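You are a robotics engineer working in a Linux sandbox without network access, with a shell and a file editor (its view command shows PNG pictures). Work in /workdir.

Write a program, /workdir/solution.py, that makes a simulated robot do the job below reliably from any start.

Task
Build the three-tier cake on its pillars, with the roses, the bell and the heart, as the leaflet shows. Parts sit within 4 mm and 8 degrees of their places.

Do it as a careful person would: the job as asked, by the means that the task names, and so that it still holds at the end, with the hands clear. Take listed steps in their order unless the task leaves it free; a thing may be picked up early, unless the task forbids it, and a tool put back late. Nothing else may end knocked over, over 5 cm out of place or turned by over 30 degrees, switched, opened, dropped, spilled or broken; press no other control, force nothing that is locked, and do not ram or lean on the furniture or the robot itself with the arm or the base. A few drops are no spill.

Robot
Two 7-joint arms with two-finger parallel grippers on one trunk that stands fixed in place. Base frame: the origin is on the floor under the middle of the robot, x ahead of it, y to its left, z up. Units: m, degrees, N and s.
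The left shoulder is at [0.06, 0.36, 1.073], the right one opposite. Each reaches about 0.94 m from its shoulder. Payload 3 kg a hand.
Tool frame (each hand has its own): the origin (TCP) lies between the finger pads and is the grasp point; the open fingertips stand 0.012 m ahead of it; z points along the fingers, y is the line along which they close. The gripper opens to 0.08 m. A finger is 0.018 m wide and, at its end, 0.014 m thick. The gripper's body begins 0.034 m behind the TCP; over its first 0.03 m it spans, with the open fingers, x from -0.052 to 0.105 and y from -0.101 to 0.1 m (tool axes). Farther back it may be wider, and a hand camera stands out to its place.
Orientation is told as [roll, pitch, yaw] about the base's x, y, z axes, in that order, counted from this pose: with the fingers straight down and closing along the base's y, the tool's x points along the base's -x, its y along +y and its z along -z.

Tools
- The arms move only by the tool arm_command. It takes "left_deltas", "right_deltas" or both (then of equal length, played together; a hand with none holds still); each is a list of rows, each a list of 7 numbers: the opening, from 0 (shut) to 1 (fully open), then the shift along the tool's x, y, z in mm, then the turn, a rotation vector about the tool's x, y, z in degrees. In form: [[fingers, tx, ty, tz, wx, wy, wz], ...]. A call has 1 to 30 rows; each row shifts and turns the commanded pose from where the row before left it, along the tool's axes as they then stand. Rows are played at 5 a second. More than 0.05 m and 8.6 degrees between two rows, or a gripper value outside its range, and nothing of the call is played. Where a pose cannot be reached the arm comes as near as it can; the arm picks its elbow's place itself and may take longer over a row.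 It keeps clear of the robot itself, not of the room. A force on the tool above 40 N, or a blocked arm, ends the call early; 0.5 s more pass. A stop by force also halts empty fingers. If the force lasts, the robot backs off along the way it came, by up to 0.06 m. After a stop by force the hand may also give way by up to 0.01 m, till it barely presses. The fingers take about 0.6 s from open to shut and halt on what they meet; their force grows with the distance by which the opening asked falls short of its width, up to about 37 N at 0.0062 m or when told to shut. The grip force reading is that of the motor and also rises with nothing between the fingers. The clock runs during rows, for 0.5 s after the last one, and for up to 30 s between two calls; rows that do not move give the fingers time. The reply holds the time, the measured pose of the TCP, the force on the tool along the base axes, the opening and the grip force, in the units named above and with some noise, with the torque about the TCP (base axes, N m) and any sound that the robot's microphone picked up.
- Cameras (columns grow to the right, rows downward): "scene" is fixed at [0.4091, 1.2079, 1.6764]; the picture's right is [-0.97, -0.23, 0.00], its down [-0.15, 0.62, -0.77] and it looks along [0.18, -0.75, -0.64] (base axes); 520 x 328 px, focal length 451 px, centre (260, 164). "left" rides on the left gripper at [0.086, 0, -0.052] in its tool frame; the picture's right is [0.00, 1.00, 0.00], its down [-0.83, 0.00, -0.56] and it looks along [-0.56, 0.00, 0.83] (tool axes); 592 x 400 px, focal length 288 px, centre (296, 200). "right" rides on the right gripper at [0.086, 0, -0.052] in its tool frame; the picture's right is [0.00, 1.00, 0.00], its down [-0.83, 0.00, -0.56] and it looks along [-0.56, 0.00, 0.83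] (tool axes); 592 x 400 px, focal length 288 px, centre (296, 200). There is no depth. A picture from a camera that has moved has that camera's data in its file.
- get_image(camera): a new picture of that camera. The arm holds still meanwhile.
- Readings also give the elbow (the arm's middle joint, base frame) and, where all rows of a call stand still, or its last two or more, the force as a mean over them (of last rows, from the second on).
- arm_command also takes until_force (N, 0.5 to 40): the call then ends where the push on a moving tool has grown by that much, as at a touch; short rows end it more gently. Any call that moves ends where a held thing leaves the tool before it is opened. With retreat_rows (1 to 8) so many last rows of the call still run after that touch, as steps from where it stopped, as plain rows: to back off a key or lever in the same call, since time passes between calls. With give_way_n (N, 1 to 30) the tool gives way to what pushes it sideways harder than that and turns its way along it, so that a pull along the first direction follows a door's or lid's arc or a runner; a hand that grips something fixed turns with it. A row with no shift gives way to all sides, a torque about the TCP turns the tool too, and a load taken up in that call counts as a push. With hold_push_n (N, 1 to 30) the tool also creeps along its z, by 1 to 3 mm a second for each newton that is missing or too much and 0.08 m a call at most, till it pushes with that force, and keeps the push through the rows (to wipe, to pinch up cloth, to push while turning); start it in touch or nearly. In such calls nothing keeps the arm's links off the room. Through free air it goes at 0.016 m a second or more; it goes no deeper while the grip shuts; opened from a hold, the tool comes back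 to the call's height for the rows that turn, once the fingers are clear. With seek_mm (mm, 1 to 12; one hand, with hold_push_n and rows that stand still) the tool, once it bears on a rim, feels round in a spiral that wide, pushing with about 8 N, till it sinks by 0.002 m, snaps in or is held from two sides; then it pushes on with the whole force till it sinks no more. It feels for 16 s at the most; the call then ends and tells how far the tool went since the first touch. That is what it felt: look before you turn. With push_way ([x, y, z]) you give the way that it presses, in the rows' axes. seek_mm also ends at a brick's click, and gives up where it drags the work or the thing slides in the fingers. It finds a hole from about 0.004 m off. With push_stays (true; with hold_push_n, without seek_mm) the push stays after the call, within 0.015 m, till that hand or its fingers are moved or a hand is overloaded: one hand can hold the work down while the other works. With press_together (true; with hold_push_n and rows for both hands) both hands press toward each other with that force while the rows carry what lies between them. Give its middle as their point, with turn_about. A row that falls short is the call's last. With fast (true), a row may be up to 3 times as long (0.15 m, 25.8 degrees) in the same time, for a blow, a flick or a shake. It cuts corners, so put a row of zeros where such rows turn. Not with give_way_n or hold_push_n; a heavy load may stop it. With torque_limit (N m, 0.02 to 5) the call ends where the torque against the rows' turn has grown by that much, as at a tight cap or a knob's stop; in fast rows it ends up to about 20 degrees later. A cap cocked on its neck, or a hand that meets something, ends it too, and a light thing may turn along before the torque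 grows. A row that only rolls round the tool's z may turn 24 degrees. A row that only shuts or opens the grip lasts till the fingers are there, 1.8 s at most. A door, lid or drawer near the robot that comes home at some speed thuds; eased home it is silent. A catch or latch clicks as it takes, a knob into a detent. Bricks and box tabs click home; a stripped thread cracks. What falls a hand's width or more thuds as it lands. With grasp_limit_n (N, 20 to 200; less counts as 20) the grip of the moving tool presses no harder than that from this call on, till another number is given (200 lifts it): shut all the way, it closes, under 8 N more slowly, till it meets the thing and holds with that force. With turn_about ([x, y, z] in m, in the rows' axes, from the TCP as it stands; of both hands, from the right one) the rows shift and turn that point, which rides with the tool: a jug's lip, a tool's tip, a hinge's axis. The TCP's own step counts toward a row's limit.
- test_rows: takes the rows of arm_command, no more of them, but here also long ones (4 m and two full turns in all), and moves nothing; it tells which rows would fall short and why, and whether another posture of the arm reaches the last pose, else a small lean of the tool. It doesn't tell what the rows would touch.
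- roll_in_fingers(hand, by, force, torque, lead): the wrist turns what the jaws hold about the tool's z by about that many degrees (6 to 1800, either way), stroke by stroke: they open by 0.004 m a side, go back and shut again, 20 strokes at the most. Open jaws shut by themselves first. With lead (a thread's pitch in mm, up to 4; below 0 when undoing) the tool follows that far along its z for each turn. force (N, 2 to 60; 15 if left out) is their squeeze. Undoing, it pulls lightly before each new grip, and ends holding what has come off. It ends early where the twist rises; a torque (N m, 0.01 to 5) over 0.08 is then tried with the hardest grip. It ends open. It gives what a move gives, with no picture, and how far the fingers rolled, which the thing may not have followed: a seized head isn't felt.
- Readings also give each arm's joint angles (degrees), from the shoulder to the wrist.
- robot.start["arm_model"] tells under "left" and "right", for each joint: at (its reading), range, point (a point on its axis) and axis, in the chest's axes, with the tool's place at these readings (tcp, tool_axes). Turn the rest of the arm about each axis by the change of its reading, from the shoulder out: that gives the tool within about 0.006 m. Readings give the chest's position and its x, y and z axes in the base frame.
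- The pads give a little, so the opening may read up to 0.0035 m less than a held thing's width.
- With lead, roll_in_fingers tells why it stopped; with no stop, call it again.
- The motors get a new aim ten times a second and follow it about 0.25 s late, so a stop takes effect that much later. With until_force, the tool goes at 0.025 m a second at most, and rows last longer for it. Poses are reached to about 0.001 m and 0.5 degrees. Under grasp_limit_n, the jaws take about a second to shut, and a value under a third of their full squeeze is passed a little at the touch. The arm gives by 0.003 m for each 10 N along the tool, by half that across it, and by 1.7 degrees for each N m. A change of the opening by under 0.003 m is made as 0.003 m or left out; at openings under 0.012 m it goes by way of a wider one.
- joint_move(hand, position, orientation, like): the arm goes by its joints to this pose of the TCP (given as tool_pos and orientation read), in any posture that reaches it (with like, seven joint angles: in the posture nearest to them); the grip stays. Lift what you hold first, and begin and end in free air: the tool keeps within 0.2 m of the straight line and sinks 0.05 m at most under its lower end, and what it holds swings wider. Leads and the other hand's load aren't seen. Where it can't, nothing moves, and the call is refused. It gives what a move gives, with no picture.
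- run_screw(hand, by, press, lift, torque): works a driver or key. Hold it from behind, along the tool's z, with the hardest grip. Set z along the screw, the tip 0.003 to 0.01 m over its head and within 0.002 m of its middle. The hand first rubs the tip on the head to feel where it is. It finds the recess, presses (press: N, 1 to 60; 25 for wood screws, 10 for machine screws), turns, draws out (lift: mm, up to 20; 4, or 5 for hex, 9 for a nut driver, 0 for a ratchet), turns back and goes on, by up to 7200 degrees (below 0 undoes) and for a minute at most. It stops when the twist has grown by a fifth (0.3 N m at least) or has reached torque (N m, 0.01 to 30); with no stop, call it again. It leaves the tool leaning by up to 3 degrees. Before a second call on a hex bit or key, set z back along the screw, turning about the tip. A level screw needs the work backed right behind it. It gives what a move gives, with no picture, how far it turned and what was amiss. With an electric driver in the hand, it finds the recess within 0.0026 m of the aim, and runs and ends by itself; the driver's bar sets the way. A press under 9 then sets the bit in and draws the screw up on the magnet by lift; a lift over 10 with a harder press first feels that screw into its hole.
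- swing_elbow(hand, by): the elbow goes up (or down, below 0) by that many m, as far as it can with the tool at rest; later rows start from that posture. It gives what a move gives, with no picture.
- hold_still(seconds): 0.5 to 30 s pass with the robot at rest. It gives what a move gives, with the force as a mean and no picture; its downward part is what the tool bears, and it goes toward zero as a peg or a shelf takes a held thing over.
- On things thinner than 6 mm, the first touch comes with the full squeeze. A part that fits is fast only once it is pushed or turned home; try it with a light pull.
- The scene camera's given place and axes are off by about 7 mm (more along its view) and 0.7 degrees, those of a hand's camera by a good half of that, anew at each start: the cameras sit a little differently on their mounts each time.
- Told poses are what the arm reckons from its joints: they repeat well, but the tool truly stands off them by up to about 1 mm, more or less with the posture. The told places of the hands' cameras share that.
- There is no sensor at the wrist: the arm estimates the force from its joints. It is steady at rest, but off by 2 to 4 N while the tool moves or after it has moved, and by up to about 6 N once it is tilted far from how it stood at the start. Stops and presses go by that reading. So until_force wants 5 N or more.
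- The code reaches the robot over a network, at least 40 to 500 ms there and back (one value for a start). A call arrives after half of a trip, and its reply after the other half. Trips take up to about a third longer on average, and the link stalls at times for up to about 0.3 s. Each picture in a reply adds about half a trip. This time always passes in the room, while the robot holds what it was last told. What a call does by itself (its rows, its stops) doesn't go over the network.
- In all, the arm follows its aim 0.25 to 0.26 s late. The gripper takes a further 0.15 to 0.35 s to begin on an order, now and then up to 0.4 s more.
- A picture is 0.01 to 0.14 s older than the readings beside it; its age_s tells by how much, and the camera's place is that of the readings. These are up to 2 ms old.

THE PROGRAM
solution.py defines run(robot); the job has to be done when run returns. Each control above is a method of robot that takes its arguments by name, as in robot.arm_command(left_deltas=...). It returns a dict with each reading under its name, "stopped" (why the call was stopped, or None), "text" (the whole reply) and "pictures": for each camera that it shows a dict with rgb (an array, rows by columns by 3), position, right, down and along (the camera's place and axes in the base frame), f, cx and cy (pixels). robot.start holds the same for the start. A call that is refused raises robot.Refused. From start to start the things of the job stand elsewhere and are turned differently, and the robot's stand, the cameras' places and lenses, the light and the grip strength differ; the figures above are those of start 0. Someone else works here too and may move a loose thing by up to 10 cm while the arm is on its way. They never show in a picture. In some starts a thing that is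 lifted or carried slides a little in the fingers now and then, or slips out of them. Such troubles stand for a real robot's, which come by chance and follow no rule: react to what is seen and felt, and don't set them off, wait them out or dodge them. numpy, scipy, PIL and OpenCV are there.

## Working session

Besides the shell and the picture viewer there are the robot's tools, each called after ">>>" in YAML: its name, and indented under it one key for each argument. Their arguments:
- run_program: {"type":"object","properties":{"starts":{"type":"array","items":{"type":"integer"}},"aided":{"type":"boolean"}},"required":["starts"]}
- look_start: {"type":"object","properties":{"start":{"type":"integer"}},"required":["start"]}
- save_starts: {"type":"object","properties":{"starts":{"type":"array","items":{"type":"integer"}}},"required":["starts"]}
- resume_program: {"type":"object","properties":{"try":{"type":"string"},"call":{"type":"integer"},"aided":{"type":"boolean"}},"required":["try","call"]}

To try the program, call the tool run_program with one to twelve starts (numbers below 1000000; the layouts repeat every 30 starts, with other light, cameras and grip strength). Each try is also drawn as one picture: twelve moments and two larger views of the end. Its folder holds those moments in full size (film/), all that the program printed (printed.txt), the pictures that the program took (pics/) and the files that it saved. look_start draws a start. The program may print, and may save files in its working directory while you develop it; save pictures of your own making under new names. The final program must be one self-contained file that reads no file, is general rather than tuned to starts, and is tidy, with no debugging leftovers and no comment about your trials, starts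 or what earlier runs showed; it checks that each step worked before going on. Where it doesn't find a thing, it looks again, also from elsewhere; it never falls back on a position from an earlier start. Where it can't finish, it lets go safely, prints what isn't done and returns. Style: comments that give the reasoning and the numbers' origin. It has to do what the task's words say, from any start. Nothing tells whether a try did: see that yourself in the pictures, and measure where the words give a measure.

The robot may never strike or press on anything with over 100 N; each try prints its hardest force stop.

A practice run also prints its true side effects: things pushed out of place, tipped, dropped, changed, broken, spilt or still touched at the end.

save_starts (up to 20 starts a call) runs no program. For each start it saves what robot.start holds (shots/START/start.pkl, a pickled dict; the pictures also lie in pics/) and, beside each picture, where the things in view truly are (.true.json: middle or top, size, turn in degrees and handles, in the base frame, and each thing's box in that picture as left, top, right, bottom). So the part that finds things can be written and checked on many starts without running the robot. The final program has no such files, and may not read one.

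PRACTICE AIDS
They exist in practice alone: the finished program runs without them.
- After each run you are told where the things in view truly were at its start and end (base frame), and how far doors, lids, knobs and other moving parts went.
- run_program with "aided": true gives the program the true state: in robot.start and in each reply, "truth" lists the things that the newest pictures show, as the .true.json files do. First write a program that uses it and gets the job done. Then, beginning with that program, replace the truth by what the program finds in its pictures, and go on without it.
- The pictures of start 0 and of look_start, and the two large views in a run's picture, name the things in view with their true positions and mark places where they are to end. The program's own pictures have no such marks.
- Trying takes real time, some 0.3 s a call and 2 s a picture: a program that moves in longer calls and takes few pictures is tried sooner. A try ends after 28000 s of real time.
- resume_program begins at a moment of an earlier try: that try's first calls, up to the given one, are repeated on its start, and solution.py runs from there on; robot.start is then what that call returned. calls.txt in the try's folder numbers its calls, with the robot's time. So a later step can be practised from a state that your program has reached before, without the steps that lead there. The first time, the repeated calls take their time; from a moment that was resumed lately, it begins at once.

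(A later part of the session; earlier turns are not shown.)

>>> run_program:
  starts: [120,121,122,123,124,125,126,127,128,129,130,131]

```text
start 120: the program ran to its end; ended at 823 s after 523 calls; force stops 0; side effects: none; picture: runs/068_start120/film.png
truly, at the start (base frame, m): bottom cake tier middle [0.716, 0.183, 0.773], turned -87.0 degrees; middle cake tier middle [0.647, 0.536, 0.794], turned -89.0 degrees; top cake tier middle [0.783, 0.438, 0.792], turned -89.0 degrees; large sugar rose middle [0.603, -0.013, 0.766], turned -89.0 degrees; small sugar rose middle [0.66, -0.011, 0.764], turned -89.0 degrees; short pillar middle [0.776, -0.008, 0.78], turned -89.0 degrees; long pillar middle [0.836, -0.007, 0.789], turned -89.0 degrees; large sugar rose middle [0.604, -0.075, 0.766], turned -89.0 degrees; small sugar rose middle [0.661, -0.073, 0.764], turned -89.0 degrees; short pillar middle [0.777, -0.07, 0.78], turned -89.0 degrees; long pillar middle [0.837, -0.069, 0.789], turned -89.0 degrees; large sugar rose middle [0.605, -0.137, 0.766], turned -89.0 degrees; small sugar rose middle [0.662, -0.135, 0.764], turned -89.0 degrees; short pillar middle [0.778, -0.132, 0.78], turned -89.0 degrees; long pillar middle [0.838, -0.131, 0.789], turned -89.0 degrees; large sugar rose middle [0.607, -0.199, 0.766], turned -89.0 degrees
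truly, at the end (base frame, m): bottom cake tier middle [0.716, 0.183, 0.773], turned -87.0 degrees; middle cake tier middle [0.716, 0.183, 0.868], turned -88.0 degrees; top cake tier middle [0.716, 0.183, 0.949], turned -84.0 degrees; large sugar rose middle [0.712, 0.255, 0.806], turned -87.0 degrees; small sugar rose middle [0.715, 0.23, 0.893], turned -87.0 degrees; large sugar rose middle [0.721, 0.111, 0.806], turned -87.0 degrees; large sugar rose middle [0.644, 0.179, 0.806], turned -87.0 degrees; small sugar rose middle [0.669, 0.181, 0.893], turned -87.0 degrees; heart topper middle [0.716, 0.183, 0.982], turned -89.0 degrees
The cake is built.
calls 523

start 121: the program ran to its end; ended at 1070 s after 547 calls; force stops 0; side effects: none; picture: runs/068_start121/film.png
truly, at the start (base frame, m): bottom cake tier middle [0.738, 0.193, 0.773], turned -99.0 degrees; middle cake tier middle [0.708, 0.578, 0.794], turned -79.0 degrees; top cake tier middle [0.859, 0.504, 0.792], turned -79.0 degrees; large sugar rose middle [0.588, -0.058, 0.766], turned -81.0 degrees; small sugar rose middle [0.644, -0.048, 0.764], turned -81.0 degrees; short pillar middle [0.759, -0.03, 0.78], turned -81.0 degrees; long pillar middle [0.818, -0.021, 0.789], turned -81.0 degrees; large sugar rose middle [0.597, -0.119, 0.766], turned -81.0 degrees; small sugar rose middle [0.654, -0.109, 0.764], turned -81.0 degrees; short pillar middle [0.768, -0.091, 0.78], turned -81.0 degrees; long pillar middle [0.828, -0.082, 0.789], turned -81.0 degrees; large sugar rose middle [0.607, -0.18, 0.766], turned -81.0 degrees; small sugar rose middle [0.663, -0.171, 0.764], turned -81.0 degrees; short pillar middle [0.778, -0.153, 0.78], turned -81.0 degrees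; long pillar middle [0.837, -0.143, 0.789], turned -81.0 degrees; large sugar rose middle [0.617, -0.241, 0.766], turned -81.0 degrees
truly, at the end (base frame, m): bottom cake tier middle [0.738, 0.193, 0.773], turned -99.0 degrees; middle cake tier middle [0.738, 0.193, 0.868], turned -99.0 degrees; top cake tier middle [0.739, 0.192, 0.949], turned -99.0 degrees; large sugar rose middle [0.809, 0.182, 0.806], turned -99.0 degrees; long pillar middle [0.767, 0.151, 0.802], turned -99.0 degrees; large sugar rose middle [0.727, 0.122, 0.806], turned -99.0 degrees; small sugar rose middle [0.731, 0.146, 0.893], turned -99.0 degrees; large sugar rose middle [0.667, 0.205, 0.806], turned -100.0 degrees; small sugar rose middle [0.691, 0.2, 0.893], turned -100.0 degrees; heart topper middle [0.739, 0.192, 0.982], turned -99.0 degrees
  406 ['set_part', 'set_short_pillars'] short pillar stopped in row 5 (left hand): the held thing left the tool; the comman [2. 1. 1.]
The short pillar has slipped at the lift and is taken again.
The cake is built.
calls 547

start 122: the program ran to its end; ended at 749 s after 473 calls; force stops 0; side effects: none; picture: runs/068_start122/film.png
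truly, at the start (base frame, m): bottom cake tier middle [0.712, 0.213, 0.773], turned -95.0 degrees; middle cake tier middle [0.757, 0.578, 0.794], turned -96.0 degrees; top cake tier middle [0.881, 0.464, 0.792], turned -96.0 degrees; large sugar rose middle [0.595, 0.002, 0.766], turned -89.0 degrees; small sugar rose middle [0.652, 0.003, 0.764], turned -89.0 degrees; short pillar middle [0.768, 0.005, 0.78], turned -89.0 degrees; long pillar middle [0.828, 0.005, 0.789], turned -89.0 degrees; large sugar rose middle [0.595, -0.06, 0.766], turned -89.0 degrees; small sugar rose middle [0.652, -0.059, 0.764], turned -89.0 degrees; short pillar middle [0.768, -0.057, 0.78], turned -89.0 degrees; long pillar middle [0.828, -0.057, 0.789], turned -89.0 degrees; large sugar rose middle [0.596, -0.122, 0.766], turned -89.0 degrees; small sugar rose middle [0.653, -0.121, 0.764], turned -89.0 degrees; short pillar middle [0.769, -0.119, 0.78], turned -89.0 degrees; long pillar middle [0.829, -0.119, 0.789], turned -89.0 degrees; large sugar rose middle [0.597, -0.184, 0.766], turned -89.0 degrees
truly, at the end (base frame, m): bottom cake tier middle [0.712, 0.213, 0.773], turned -95.0 degrees; middle cake tier middle [0.712, 0.214, 0.868], turned -96.0 degrees; top cake tier middle [0.675, 0.436, 0.792], turned -55.0 degrees; small sugar rose middle [0.759, 0.208, 0.893], turned -95.0 degrees; short pillar middle [0.733, 0.188, 0.895], turned -95.0 degrees; large sugar rose middle [0.718, 0.285, 0.806], turned -94.0 degrees; small sugar rose middle [0.716, 0.261, 0.893], turned -95.0 degrees; short pillar middle [0.69, 0.239, 0.895], turned -79.0 degrees; large sugar rose middle [0.706, 0.141, 0.806], turned -96.0 degrees; small sugar rose middle [0.707, 0.166, 0.893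], turned -96.0 degrees; short pillar middle [0.686, 0.193, 0.895], turned -95.0 degrees; long pillar middle [0.679, 0.252, 0.802], turned -93.0 degrees; large sugar rose middle [0.64, 0.22, 0.806], turned -96.0 degrees; small sugar rose middle [0.664, 0.218, 0.893], turned -95.0 degrees; short pillar middle [0.737, 0.235, 0.895], turned -95.0 degrees; long pillar middle [0.672, 0.18, 0.802], turned -95.0 degrees
The short pillar has slipped at the lift and is taken again.
  395 ['set_part', 'set_short_pillars'] short pillar stopped in row 7 (left hand): the held thing left the tool; the comman [-2. -1. -1.]
The short pillar has slipped at the lift and is taken again.
  424 ['set_part', 'set_short_pillars'] short pillar stopped in row 7 (left hand): the held thing left the tool; the comman [-2.  0. -1.]
The short pillar has slipped at the lift and is taken again.
Stopped: the tray could not be moved. Not done: the top tier, the heart, putting the tray back, putting the foam back, taking the hand away
calls 473

start 123: the program ran to its end; ended at 852 s after 524 calls; force stops 0; side effects: none; picture: runs/068_start123/film.png
truly, at the start (base frame, m): bottom cake tier middle [0.759, 0.196, 0.773], turned -88.0 degrees; middle cake tier middle [0.686, 0.544, 0.794], turned -88.0 degrees; top cake tier middle [0.824, 0.448, 0.792], turned -88.0 degrees; large sugar rose middle [0.62, 0.009, 0.766], turned -94.0 degrees; small sugar rose middle [0.677, 0.005, 0.764], turned -94.0 degrees; short pillar middle [0.793, -0.004, 0.78], turned -94.0 degrees; long pillar middle [0.853, -0.008, 0.789], turned -94.0 degrees; large sugar rose middle [0.615, -0.053, 0.766], turned -94.0 degrees; small sugar rose middle [0.672, -0.057, 0.764], turned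 -94.0 degrees; short pillar middle [0.788, -0.065, 0.78], turned -94.0 degrees; long pillar middle [0.848, -0.07, 0.789], turned -94.0 degrees; large sugar rose middle [0.611, -0.115, 0.766], turned -94.0 degrees; small sugar rose middle [0.668, -0.119, 0.764], turned -94.0 degrees; short pillar middle [0.784, -0.127, 0.78], turned -94.0 degrees; long pillar middle [0.843, -0.132, 0.789], turned -94.0 degrees; large sugar rose middle [0.606, -0.177, 0.766], turned -94.0 degrees
truly, at the end (base frame, m): bottom cake tier middle [0.759, 0.196, 0.773], turned -88.0 degrees; middle cake tier middle [0.759, 0.196, 0.868], turned -87.0 degrees; top cake tier middle [0.759, 0.195, 0.949], turned -87.0 degrees; large sugar rose middle [0.757, 0.268, 0.806], turned -87.0 degrees; small sugar rose middle [0.756, 0.244, 0.893], turned -88.0 degrees; long pillar middle [0.796, 0.161, 0.802], turned -89.0 degrees; large sugar rose middle [0.762, 0.125, 0.806], turned -88.0 degrees; heart topper middle [0.758, 0.195, 0.982], turned -88.0 degrees
The cake is built.
calls 524

start 124: the program ran to its end; ended at 1117 s after 661 calls; force stops 0; side effects: none; picture: runs/068_start124/film.png
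truly, at the start (base frame, m): bottom cake tier middle [0.729, 0.196, 0.773], turned -84.0 degrees; middle cake tier middle [0.661, 0.566, 0.794], turned -88.0 degrees; top cake tier middle [0.8, 0.471, 0.792], turned -88.0 degrees; large sugar rose middle [0.592, -0.001, 0.766], turned -91.0 degrees; small sugar rose middle [0.649, -0.002, 0.764], turned -91.0 degrees; short pillar middle [0.765, -0.005, 0.78], turned -91.0 degrees; long pillar middle [0.825, -0.006, 0.789], turned -91.0 degrees; large sugar rose middle [0.591, -0.063, 0.766], turned -91.0 degrees; small sugar rose middle [0.648, -0.064, 0.764], turned -91.0 degrees; short pillar middle [0.764, -0.067, 0.78], turned -91.0 degrees; long pillar middle [0.824, -0.068, 0.789], turned -91.0 degrees; large sugar rose middle [0.589, -0.125, 0.766], turned -91.0 degrees; small sugar rose middle [0.646, -0.126, 0.764], turned -91.0 degrees; short pillar middle [0.762, -0.129, 0.78], turned -91.0 degrees; long pillar middle [0.822, -0.13, 0.789], turned -91.0 degrees; large sugar rose middle [0.588, -0.187, 0.766], turned -91.0 degrees
truly, at the end (base frame, m): bottom cake tier middle [0.729, 0.196, 0.773], turned -84.0 degrees; middle cake tier middle [0.728, 0.196, 0.868], turned -84.0 degrees; top cake tier middle [0.729, 0.197, 0.949], turned -84.0 degrees; large sugar rose middle [0.8, 0.203, 0.806], turned -85.0 degrees; small sugar rose middle [0.775, 0.201, 0.893], turned -85.0 degrees; large sugar rose middle [0.722, 0.267, 0.806], turned -85.0 degrees; small sugar rose middle [0.723, 0.243, 0.893], turned -85.0 degrees; short pillar middle [0.702, 0.216, 0.895], turned -85.0 degrees; large sugar rose middle [0.736, 0.123, 0.806], turned -84.0 degrees; small sugar rose middle [0.68, 0.192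, 0.893], turned -85.0 degrees; heart topper middle [0.728, 0.196, 0.982], turned -85.0 degrees
  316 ['travel', 'insert'] small rose stopped in row 11 (left hand): the held thing left the tool; the comma [ 1. -0.  2.]
It is looked for: the left hand has lost its part.
The small rose has missed its hole and is aimed again.
The cake is built.
calls 661

start 125: the program ran to its end; ended at 886 s after 525 calls; force stops 1, the hardest at 40 N; side effects: none; picture: runs/068_start125/film.png
truly, at the start (base frame, m): bottom cake tier middle [0.746, 0.196, 0.773], turned -96.0 degrees; middle cake tier middle [0.724, 0.6, 0.794], turned -103.0 degrees; top cake tier middle [0.833, 0.472, 0.792], turned -103.0 degrees; large sugar rose middle [0.614, -0.038, 0.766], turned -87.0 degrees; small sugar rose middle [0.671, -0.035, 0.764], turned -87.0 degrees; short pillar middle [0.787, -0.029, 0.78], turned -87.0 degrees; long pillar middle [0.847, -0.026, 0.789], turned -87.0 degrees; large sugar rose middle [0.617, -0.1, 0.766], turned -87.0 degrees; small sugar rose middle [0.674, -0.096, 0.764], turned -87.0 degrees; short pillar middle [0.79, -0.091, 0.78], turned -87.0 degrees; long pillar middle [0.85, -0.088, 0.789], turned -87.0 degrees; large sugar rose middle [0.62, -0.162, 0.766], turned -87.0 degrees; small sugar rose middle [0.677, -0.158, 0.764], turned -87.0 degrees; short pillar middle [0.793, -0.153, 0.78], turned -87.0 degrees; long pillar middle [0.853, -0.15, 0.789], turned -87.0 degrees; large sugar rose middle [0.623, -0.224, 0.766], turned -87.0 degrees
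truly, at the end (base frame, m): bottom cake tier middle [0.746, 0.196, 0.773], turned -96.0 degrees; middle cake tier middle [0.746, 0.196, 0.868], turned -97.0 degrees; top cake tier middle [0.746, 0.195, 0.949], turned -94.0 degrees; large sugar rose middle [0.754, 0.267, 0.806], turned -96.0 degrees; small sugar rose middle [0.751, 0.243, 0.893], turned -96.0 degrees; short pillar middle [0.724, 0.222, 0.895], turned -97.0 degrees; long pillar middle [0.714, 0.235, 0.802], turned -96.0 degrees; large sugar rose middle [0.674, 0.203, 0.806], turned -97.0 degrees; small sugar rose middle [0.698, 0.201, 0.893], turned -96.0 degrees; heart topper middle [0.746, 0.195, 0.982], turned -98.0 degrees
  519 ['put_foam_back', 'g']  stopped in row 18 (left hand): the force on the tool passed its limit  [-1.  2. -1.]
The cake is built.
calls 525

start 126: the program ran to its end; ended at 852 s after 517 calls; force stops 2, the hardest at 40 N; side effects: none; picture: runs/068_start126/film.png
truly, at the start (base frame, m): bottom cake tier middle [0.717, 0.214, 0.773], turned -99.0 degrees; middle cake tier middle [0.755, 0.588, 0.794], turned -94.0 degrees; top cake tier middle [0.883, 0.479, 0.792], turned -94.0 degrees; large sugar rose middle [0.598, -0.015, 0.766], turned -92.0 degrees; small sugar rose middle [0.655, -0.016, 0.764], turned -92.0 degrees; short pillar middle [0.771, -0.02, 0.78], turned -92.0 degrees; long pillar middle [0.831, -0.022, 0.789], turned -92.0 degrees; large sugar rose middle [0.596, -0.077, 0.766], turned -92.0 degrees; small sugar rose middle [0.653, -0.078, 0.764], turned -92.0 degrees; short pillar middle [0.769, -0.082, 0.78], turned -92.0 degrees; long pillar middle [0.829, -0.084, 0.789], turned -92.0 degrees; large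 sugar rose middle [0.594, -0.139, 0.766], turned -92.0 degrees; small sugar rose middle [0.651, -0.14, 0.764], turned -92.0 degrees; short pillar middle [0.767, -0.144, 0.78], turned -92.0 degrees; long pillar middle [0.827, -0.146, 0.789], turned -92.0 degrees; large sugar rose middle [0.592, -0.201, 0.766], turned -92.0 degrees
truly, at the end (base frame, m): bottom cake tier middle [0.717, 0.214, 0.773], turned -99.0 degrees; middle cake tier middle [0.717, 0.214, 0.868], turned -97.0 degrees; top cake tier middle [0.716, 0.214, 0.949], turned -95.0 degrees; large sugar rose middle [0.728, 0.286, 0.806], turned -99.0 degrees; small sugar rose middle [0.723, 0.261, 0.893], turned -98.0 degrees; short pillar middle [0.696, 0.24, 0.895], turned -98.0 degrees; long pillar middle [0.687, 0.255, 0.802], turned -98.0 degrees; large sugar rose middle [0.646, 0.225, 0.806], turned -99.0 degrees; small sugar rose middle [0.67, 0.219, 0.893], turned -97.0 degrees; short pillar middle [0.743, 0.235, 0.895], turned -98.0 degrees; heart topper middle [0.716, 0.214, 0.982], turned -100.0 degrees
  510 ['put_foam_back', 'g']  stopped in row 19 (left hand): the force on the tool passed its limit  [-2.  0.  1.]
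  511 ['put_foam_back', 'g']  stopped in row 11 (left hand): the force on the tool passed its limit  [-1.  1.  0.]
The cake is built.
calls 517

start 127: the program ran to its end; ended at 1049 s after 532 calls; force stops 0; side effects: none; picture: runs/068_start127/film.png
truly, at the start (base frame, m): bottom cake tier middle [0.727, 0.2, 0.773], turned -99.0 degrees; middle cake tier middle [0.658, 0.594, 0.794], turned -88.0 degrees; top cake tier middle [0.797, 0.5, 0.792], turned -88.0 degrees; large sugar rose middle [0.579, -0.039, 0.766], turned -86.0 degrees; small sugar rose middle [0.636, -0.035, 0.764], turned -86.0 degrees; short pillar middle [0.752, -0.027, 0.78], turned -86.0 degrees; long pillar middle [0.812, -0.023, 0.789], turned -86.0 degrees; large sugar rose middle [0.584, -0.101, 0.766], turned -86.0 degrees; small sugar rose middle [0.64, -0.097, 0.764], turned -86.0 degrees; short pillar middle [0.756, -0.089, 0.78], turned -86.0 degrees; long pillar middle [0.816, -0.085, 0.789], turned -86.0 degrees; large sugar rose middle [0.587, -0.163, 0.766], turned -86.0 degrees; small sugar rose middle [0.645, -0.158, 0.764], turned -86.0 degrees; short pillar middle [0.76, -0.151, 0.78], turned -86.0 degrees; long pillar middle [0.82, -0.146, 0.789], turned -86.0 degrees; large sugar rose middle [0.592, -0.225, 0.766], turned -86.0 degrees
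truly, at the end (base frame, m): bottom cake tier middle [0.727, 0.2, 0.773], turned -99.0 degrees; middle cake tier middle [0.727, 0.201, 0.868], turned -100.0 degrees; top cake tier middle [0.729, 0.2, 0.949], turned -100.0 degrees; large sugar rose middle [0.738, 0.271, 0.806], turned -99.0 degrees; small sugar rose middle [0.735, 0.248, 0.893], turned -100.0 degrees; short pillar middle [0.709, 0.227, 0.895], turned -101.0 degrees; long pillar middle [0.697, 0.241, 0.802], turned -100.0 degrees; large sugar rose middle [0.656, 0.211, 0.806], turned -98.0 degrees; small sugar rose middle [0.681, 0.209, 0.893], turned -100.0 degrees; heart topper middle [0.73, 0.2, 0.982], turned -100.0 degrees
The cake is built.
calls 532

start 128: the program ran to its end; ended at 1091 s after 543 calls; force stops 0; side effects: none; picture: runs/068_start128/film.png
truly, at the start (base frame, m): bottom cake tier middle [0.746, 0.221, 0.773], turned -87.0 degrees; middle cake tier middle [0.755, 0.576, 0.794], turned -96.0 degrees; top cake tier middle [0.878, 0.462, 0.792], turned -96.0 degrees; large sugar rose middle [0.593, -0.033, 0.766], turned -91.0 degrees; small sugar rose middle [0.65, -0.033, 0.764], turned -91.0 degrees; short pillar middle [0.766, -0.036, 0.78], turned -91.0 degrees; long pillar middle [0.826, -0.037, 0.789], turned -91.0 degrees; large sugar rose middle [0.591, -0.095, 0.766], turned -91.0 degrees; small sugar rose middle [0.649, -0.095, 0.764], turned -91.0 degrees; short pillar middle [0.765, -0.098, 0.78], turned -91.0 degrees; long pillar middle [0.824, -0.099, 0.789], turned -91.0 degrees; large sugar rose middle [0.59, -0.157, 0.766], turned -91.0 degrees; small sugar rose middle [0.647, -0.157, 0.764], turned -91.0 degrees; short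 pillar middle [0.763, -0.16, 0.78], turned -91.0 degrees; long pillar middle [0.823, -0.161, 0.789], turned -91.0 degrees; large sugar rose middle [0.589, -0.219, 0.766], turned -91.0 degrees
truly, at the end (base frame, m): bottom cake tier middle [0.746, 0.221, 0.773], turned -87.0 degrees; middle cake tier middle [0.746, 0.222, 0.868], turned -87.0 degrees; top cake tier middle [0.744, 0.221, 0.949], turned -87.0 degrees; large sugar rose middle [0.743, 0.293, 0.806], turned -86.0 degrees; small sugar rose middle [0.743, 0.27, 0.893], turned -87.0 degrees; short pillar middle [0.721, 0.244, 0.895], turned -89.0 degrees; long pillar middle [0.708, 0.255, 0.802], turned -88.0 degrees; large sugar rose middle [0.674, 0.217, 0.806], turned -87.0 degrees; small sugar rose middle [0.699, 0.22, 0.893], turned -87.0 degrees; short pillar middle [0.768, 0.246, 0.895], turned -88.0 degrees; heart topper middle [0.745, 0.221, 0.982], turned -86.0 degrees
The cake is built.
calls 543

start 129: the program ran to its end; ended at 991 s after 542 calls; force stops 0; side effects: none; picture: runs/068_start129/film.png
truly, at the start (base frame, m): bottom cake tier middle [0.746, 0.209, 0.773], turned -89.0 degrees; middle cake tier middle [0.787, 0.554, 0.794], turned -80.0 degrees; top cake tier middle [0.937, 0.479, 0.792], turned -80.0 degrees; large sugar rose middle [0.602, -0.035, 0.766], turned -93.0 degrees; small sugar rose middle [0.659, -0.037, 0.764], turned -93.0 degrees; short pillar middle [0.775, -0.043, 0.78], turned -93.0 degrees; long pillar middle [0.835, -0.046, 0.789], turned -93.0 degrees; large sugar rose middle [0.599, -0.097, 0.766], turned -93.0 degrees; small sugar rose middle [0.656, -0.099, 0.764], turned -93.0 degrees; short pillar middle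 [0.772, -0.105, 0.78], turned -93.0 degrees; long pillar middle [0.832, -0.108, 0.789], turned -93.0 degrees; large sugar rose middle [0.595, -0.159, 0.766], turned -93.0 degrees; small sugar rose middle [0.653, -0.161, 0.764], turned -93.0 degrees; short pillar middle [0.769, -0.167, 0.78], turned -93.0 degrees; long pillar middle [0.829, -0.17, 0.789], turned -93.0 degrees; large sugar rose middle [0.592, -0.221, 0.766], turned -93.0 degrees
truly, at the end (base frame, m): bottom cake tier middle [0.746, 0.209, 0.773], turned -89.0 degrees; middle cake tier middle [0.745, 0.21, 0.868], turned -89.0 degrees; top cake tier middle [0.746, 0.21, 0.949], turned -89.0 degrees; large sugar rose middle [0.747, 0.137, 0.806], turned -89.0 degrees; small sugar rose middle [0.745, 0.162, 0.893], turned -89.0 degrees; large sugar rose middle [0.675, 0.208, 0.806], turned -89.0 degrees; small sugar rose middle [0.697, 0.209, 0.893], turned -90.0 degrees; heart topper middle [0.746, 0.21, 0.982], turned -89.0 degrees
The cake is built.
calls 542

start 130: the program ran to its end; ended at 913 s after 525 calls; force stops 0; side effects: none; picture: runs/068_start130/film.png
truly, at the start (base frame, m): bottom cake tier middle [0.734, 0.204, 0.773], turned -77.0 degrees; middle cake tier middle [0.672, 0.56, 0.794], turned -93.0 degrees; top cake tier middle [0.802, 0.453, 0.792], turned -93.0 degrees; large sugar rose middle [0.62, -0.045, 0.766], turned -90.0 degrees; small sugar rose middle [0.677, -0.045, 0.764], turned -90.0 degrees; short pillar middle [0.793, -0.045, 0.78], turned -90.0 degrees; long pillar middle [0.853, -0.046, 0.789], turned -90.0 degrees; large sugar rose middle [0.619, -0.107, 0.766], turned -90.0 degrees; small sugar rose middle [0.676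, -0.107, 0.764], turned -90.0 degrees; short pillar middle [0.792, -0.107, 0.78], turned -90.0 degrees; long pillar middle [0.852, -0.108, 0.789], turned -90.0 degrees; large sugar rose middle [0.619, -0.169, 0.766], turned -90.0 degrees; small sugar rose middle [0.676, -0.169, 0.764], turned -90.0 degrees; short pillar middle [0.792, -0.169, 0.78], turned -90.0 degrees; long pillar middle [0.852, -0.17, 0.789], turned -90.0 degrees; large sugar rose middle [0.618, -0.231, 0.766], turned -90.0 degrees
truly, at the end (base frame, m): bottom cake tier middle [0.734, 0.204, 0.773], turned -77.0 degrees; middle cake tier middle [0.733, 0.204, 0.868], turned -77.0 degrees; top cake tier middle [0.734, 0.206, 0.949], turned -77.0 degrees; large sugar rose middle [0.75, 0.134, 0.806], turned -77.0 degrees; small sugar rose middle [0.745, 0.158, 0.893], turned -76.0 degrees; large sugar rose middle [0.663, 0.188, 0.806], turned -78.0 degrees; small sugar rose middle [0.688, 0.194, 0.893], turned -77.0 degrees; heart topper middle [0.735, 0.206, 0.982], turned -76.0 degrees
The cake is built.
calls 525

start 131: the program ran to its end; ended at 860 s after 525 calls; force stops 0; side effects: none; picture: runs/068_start131/film.png
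truly, at the start (base frame, m): bottom cake tier middle [0.736, 0.226, 0.773], turned -85.0 degrees; middle cake tier middle [0.701, 0.575, 0.794], turned -70.0 degrees; top cake tier middle [0.862, 0.526, 0.792], turned -70.0 degrees; large sugar rose middle [0.585, -0.036, 0.766], turned -89.0 degrees; small sugar rose middle [0.642, -0.034, 0.764], turned -89.0 degrees; short pillar middle [0.758, -0.031, 0.78], turned -89.0 degrees; long pillar middle [0.818, -0.03, 0.789], turned -89.0 degrees; large sugar rose middle [0.587, -0.098, 0.766], turned -89.0 degrees; small sugar rose middle [0.644, -0.096, 0.764], turned -89.0 degrees; short pillar middle [0.76, -0.093, 0.78], turned -89.0 degrees; long pillar middle [0.82, -0.092, 0.789], turned -89.0 degrees; large sugar rose middle [0.588, -0.16, 0.766], turned -89.0 degrees; small sugar rose middle [0.645, -0.158, 0.764], turned -89.0 degrees; short pillar middle [0.761, -0.155, 0.78], turned -89.0 degrees; long pillar middle [0.821, -0.154, 0.789], turned -89.0 degrees; large sugar rose middle [0.59, -0.222, 0.766], turned -89.0 degrees
truly, at the end (base frame, m): bottom cake tier middle [0.736, 0.226, 0.773], turned -85.0 degrees; middle cake tier middle [0.735, 0.226, 0.868], turned -85.0 degrees; top cake tier middle [0.735, 0.226, 0.949], turned -85.0 degrees; large sugar rose middle [0.729, 0.298, 0.806], turned -85.0 degrees; small sugar rose middle [0.732, 0.274, 0.893], turned -86.0 degrees; short pillar middle [0.71, 0.248, 0.895], turned -87.0 degrees; long pillar middle [0.697, 0.258, 0.802], turned -85.0 degrees; large sugar rose middle [0.664, 0.219, 0.806], turned -86.0 degrees; small sugar rose middle [0.688, 0.222, 0.893], turned -86.0 degrees; heart topper middle [0.734, 0.226, 0.982],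 turned -85.0 degrees
The cake is built.
calls 525
```

```bash
cd /workdir; ls; ls runs | tail -15; cat t65.py; python3 t65.py runs/068_start122 45 | cut -c1-200
```

```text
an.py
build.py
cl0.npy
core.py
e.py
e1.py
e2.py
e3.py
e4.py
e47.py
e48.py
e49.py
e50.py
e51.py
ed.py
ev.py
exp1.py
exp2.py
exp3.py
exp4.py
fall.py
final_067.py
foams.pkl
geo.py
kin.py
lay.pkl
lib0.py
main.py
mont.py
pics
pm.py
q.py
runs
shots
side.py
solution.py
src
src_033
src_038
src_043
src_046
src_050
src_052
src_060
src_067
start0
stub.py
stub2.py
t1.py
t10.py
t11.py
t12.py
t13.py
t14.py
t15.py
t16.py
t17.py
t2.py
t20.py
t21.py
t22.py
t23.py
t24.py
t25.py
t26.py
t27.py
t28.py
t29.py
t3.py
t30.py
t31.py
t32.py
t33.py
t4.py
t40.py
t41.pkl
t41.py
t42.py
t43.py
t44.py
t45.py
t46.py
t5.py
t50.py
t51.py
t52.py
t53.py
t54.py
t55.py
t56.py
t57.py
t58.py
t59.py
t6.py
t60.py
t61.py
t62.py
t63.py
t64.py
t65.py
t66.py
t67.py
t68.py
t69.py
t7.py
t70.py
t71.py
t8.py
t9.py
tip.npy
tip.py
v
067_start117
067_start118
067_start119
068_start120
068_start121
068_start122
068_start123
068_start124
068_start125
068_start126
068_start127
068_start128
068_start129
068_start130
068_start131
from an import *
import sys,core; sys.modules['solution']=core
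L=log(sys.argv[1])
for e in L[-int(sys.argv[2]):]:
    if e['call']!='get_image':
        print(e['n'],e['stack'][:3],np.round(e['left_tool_pos'],3),np.round(e['right_tool_pos'],3),np.round(e['right_joint angles']).astype(int),len(e['kw'].get('left_deltas',[])),(e.get('stopped') or '')[:80],[l[50:] for l in e['text'].split('\n') if 'reach' in l])Traceback (most recent call last):
  File "/workdir/t65.py", line 3, in <module>
    L=log(sys.argv[1])
  File "/workdir/an.py", line 6, in log
    d=sorted(glob.glob(f'runs/{d}*'),key=len)[0]; L=pickle.load(open(d+'/log.pkl','rb'))
      ~~~~~~~~~~~~~~~~~~~~~~~~~~~~~~~~~~~~~~~^^^
IndexError: list index out of range
```

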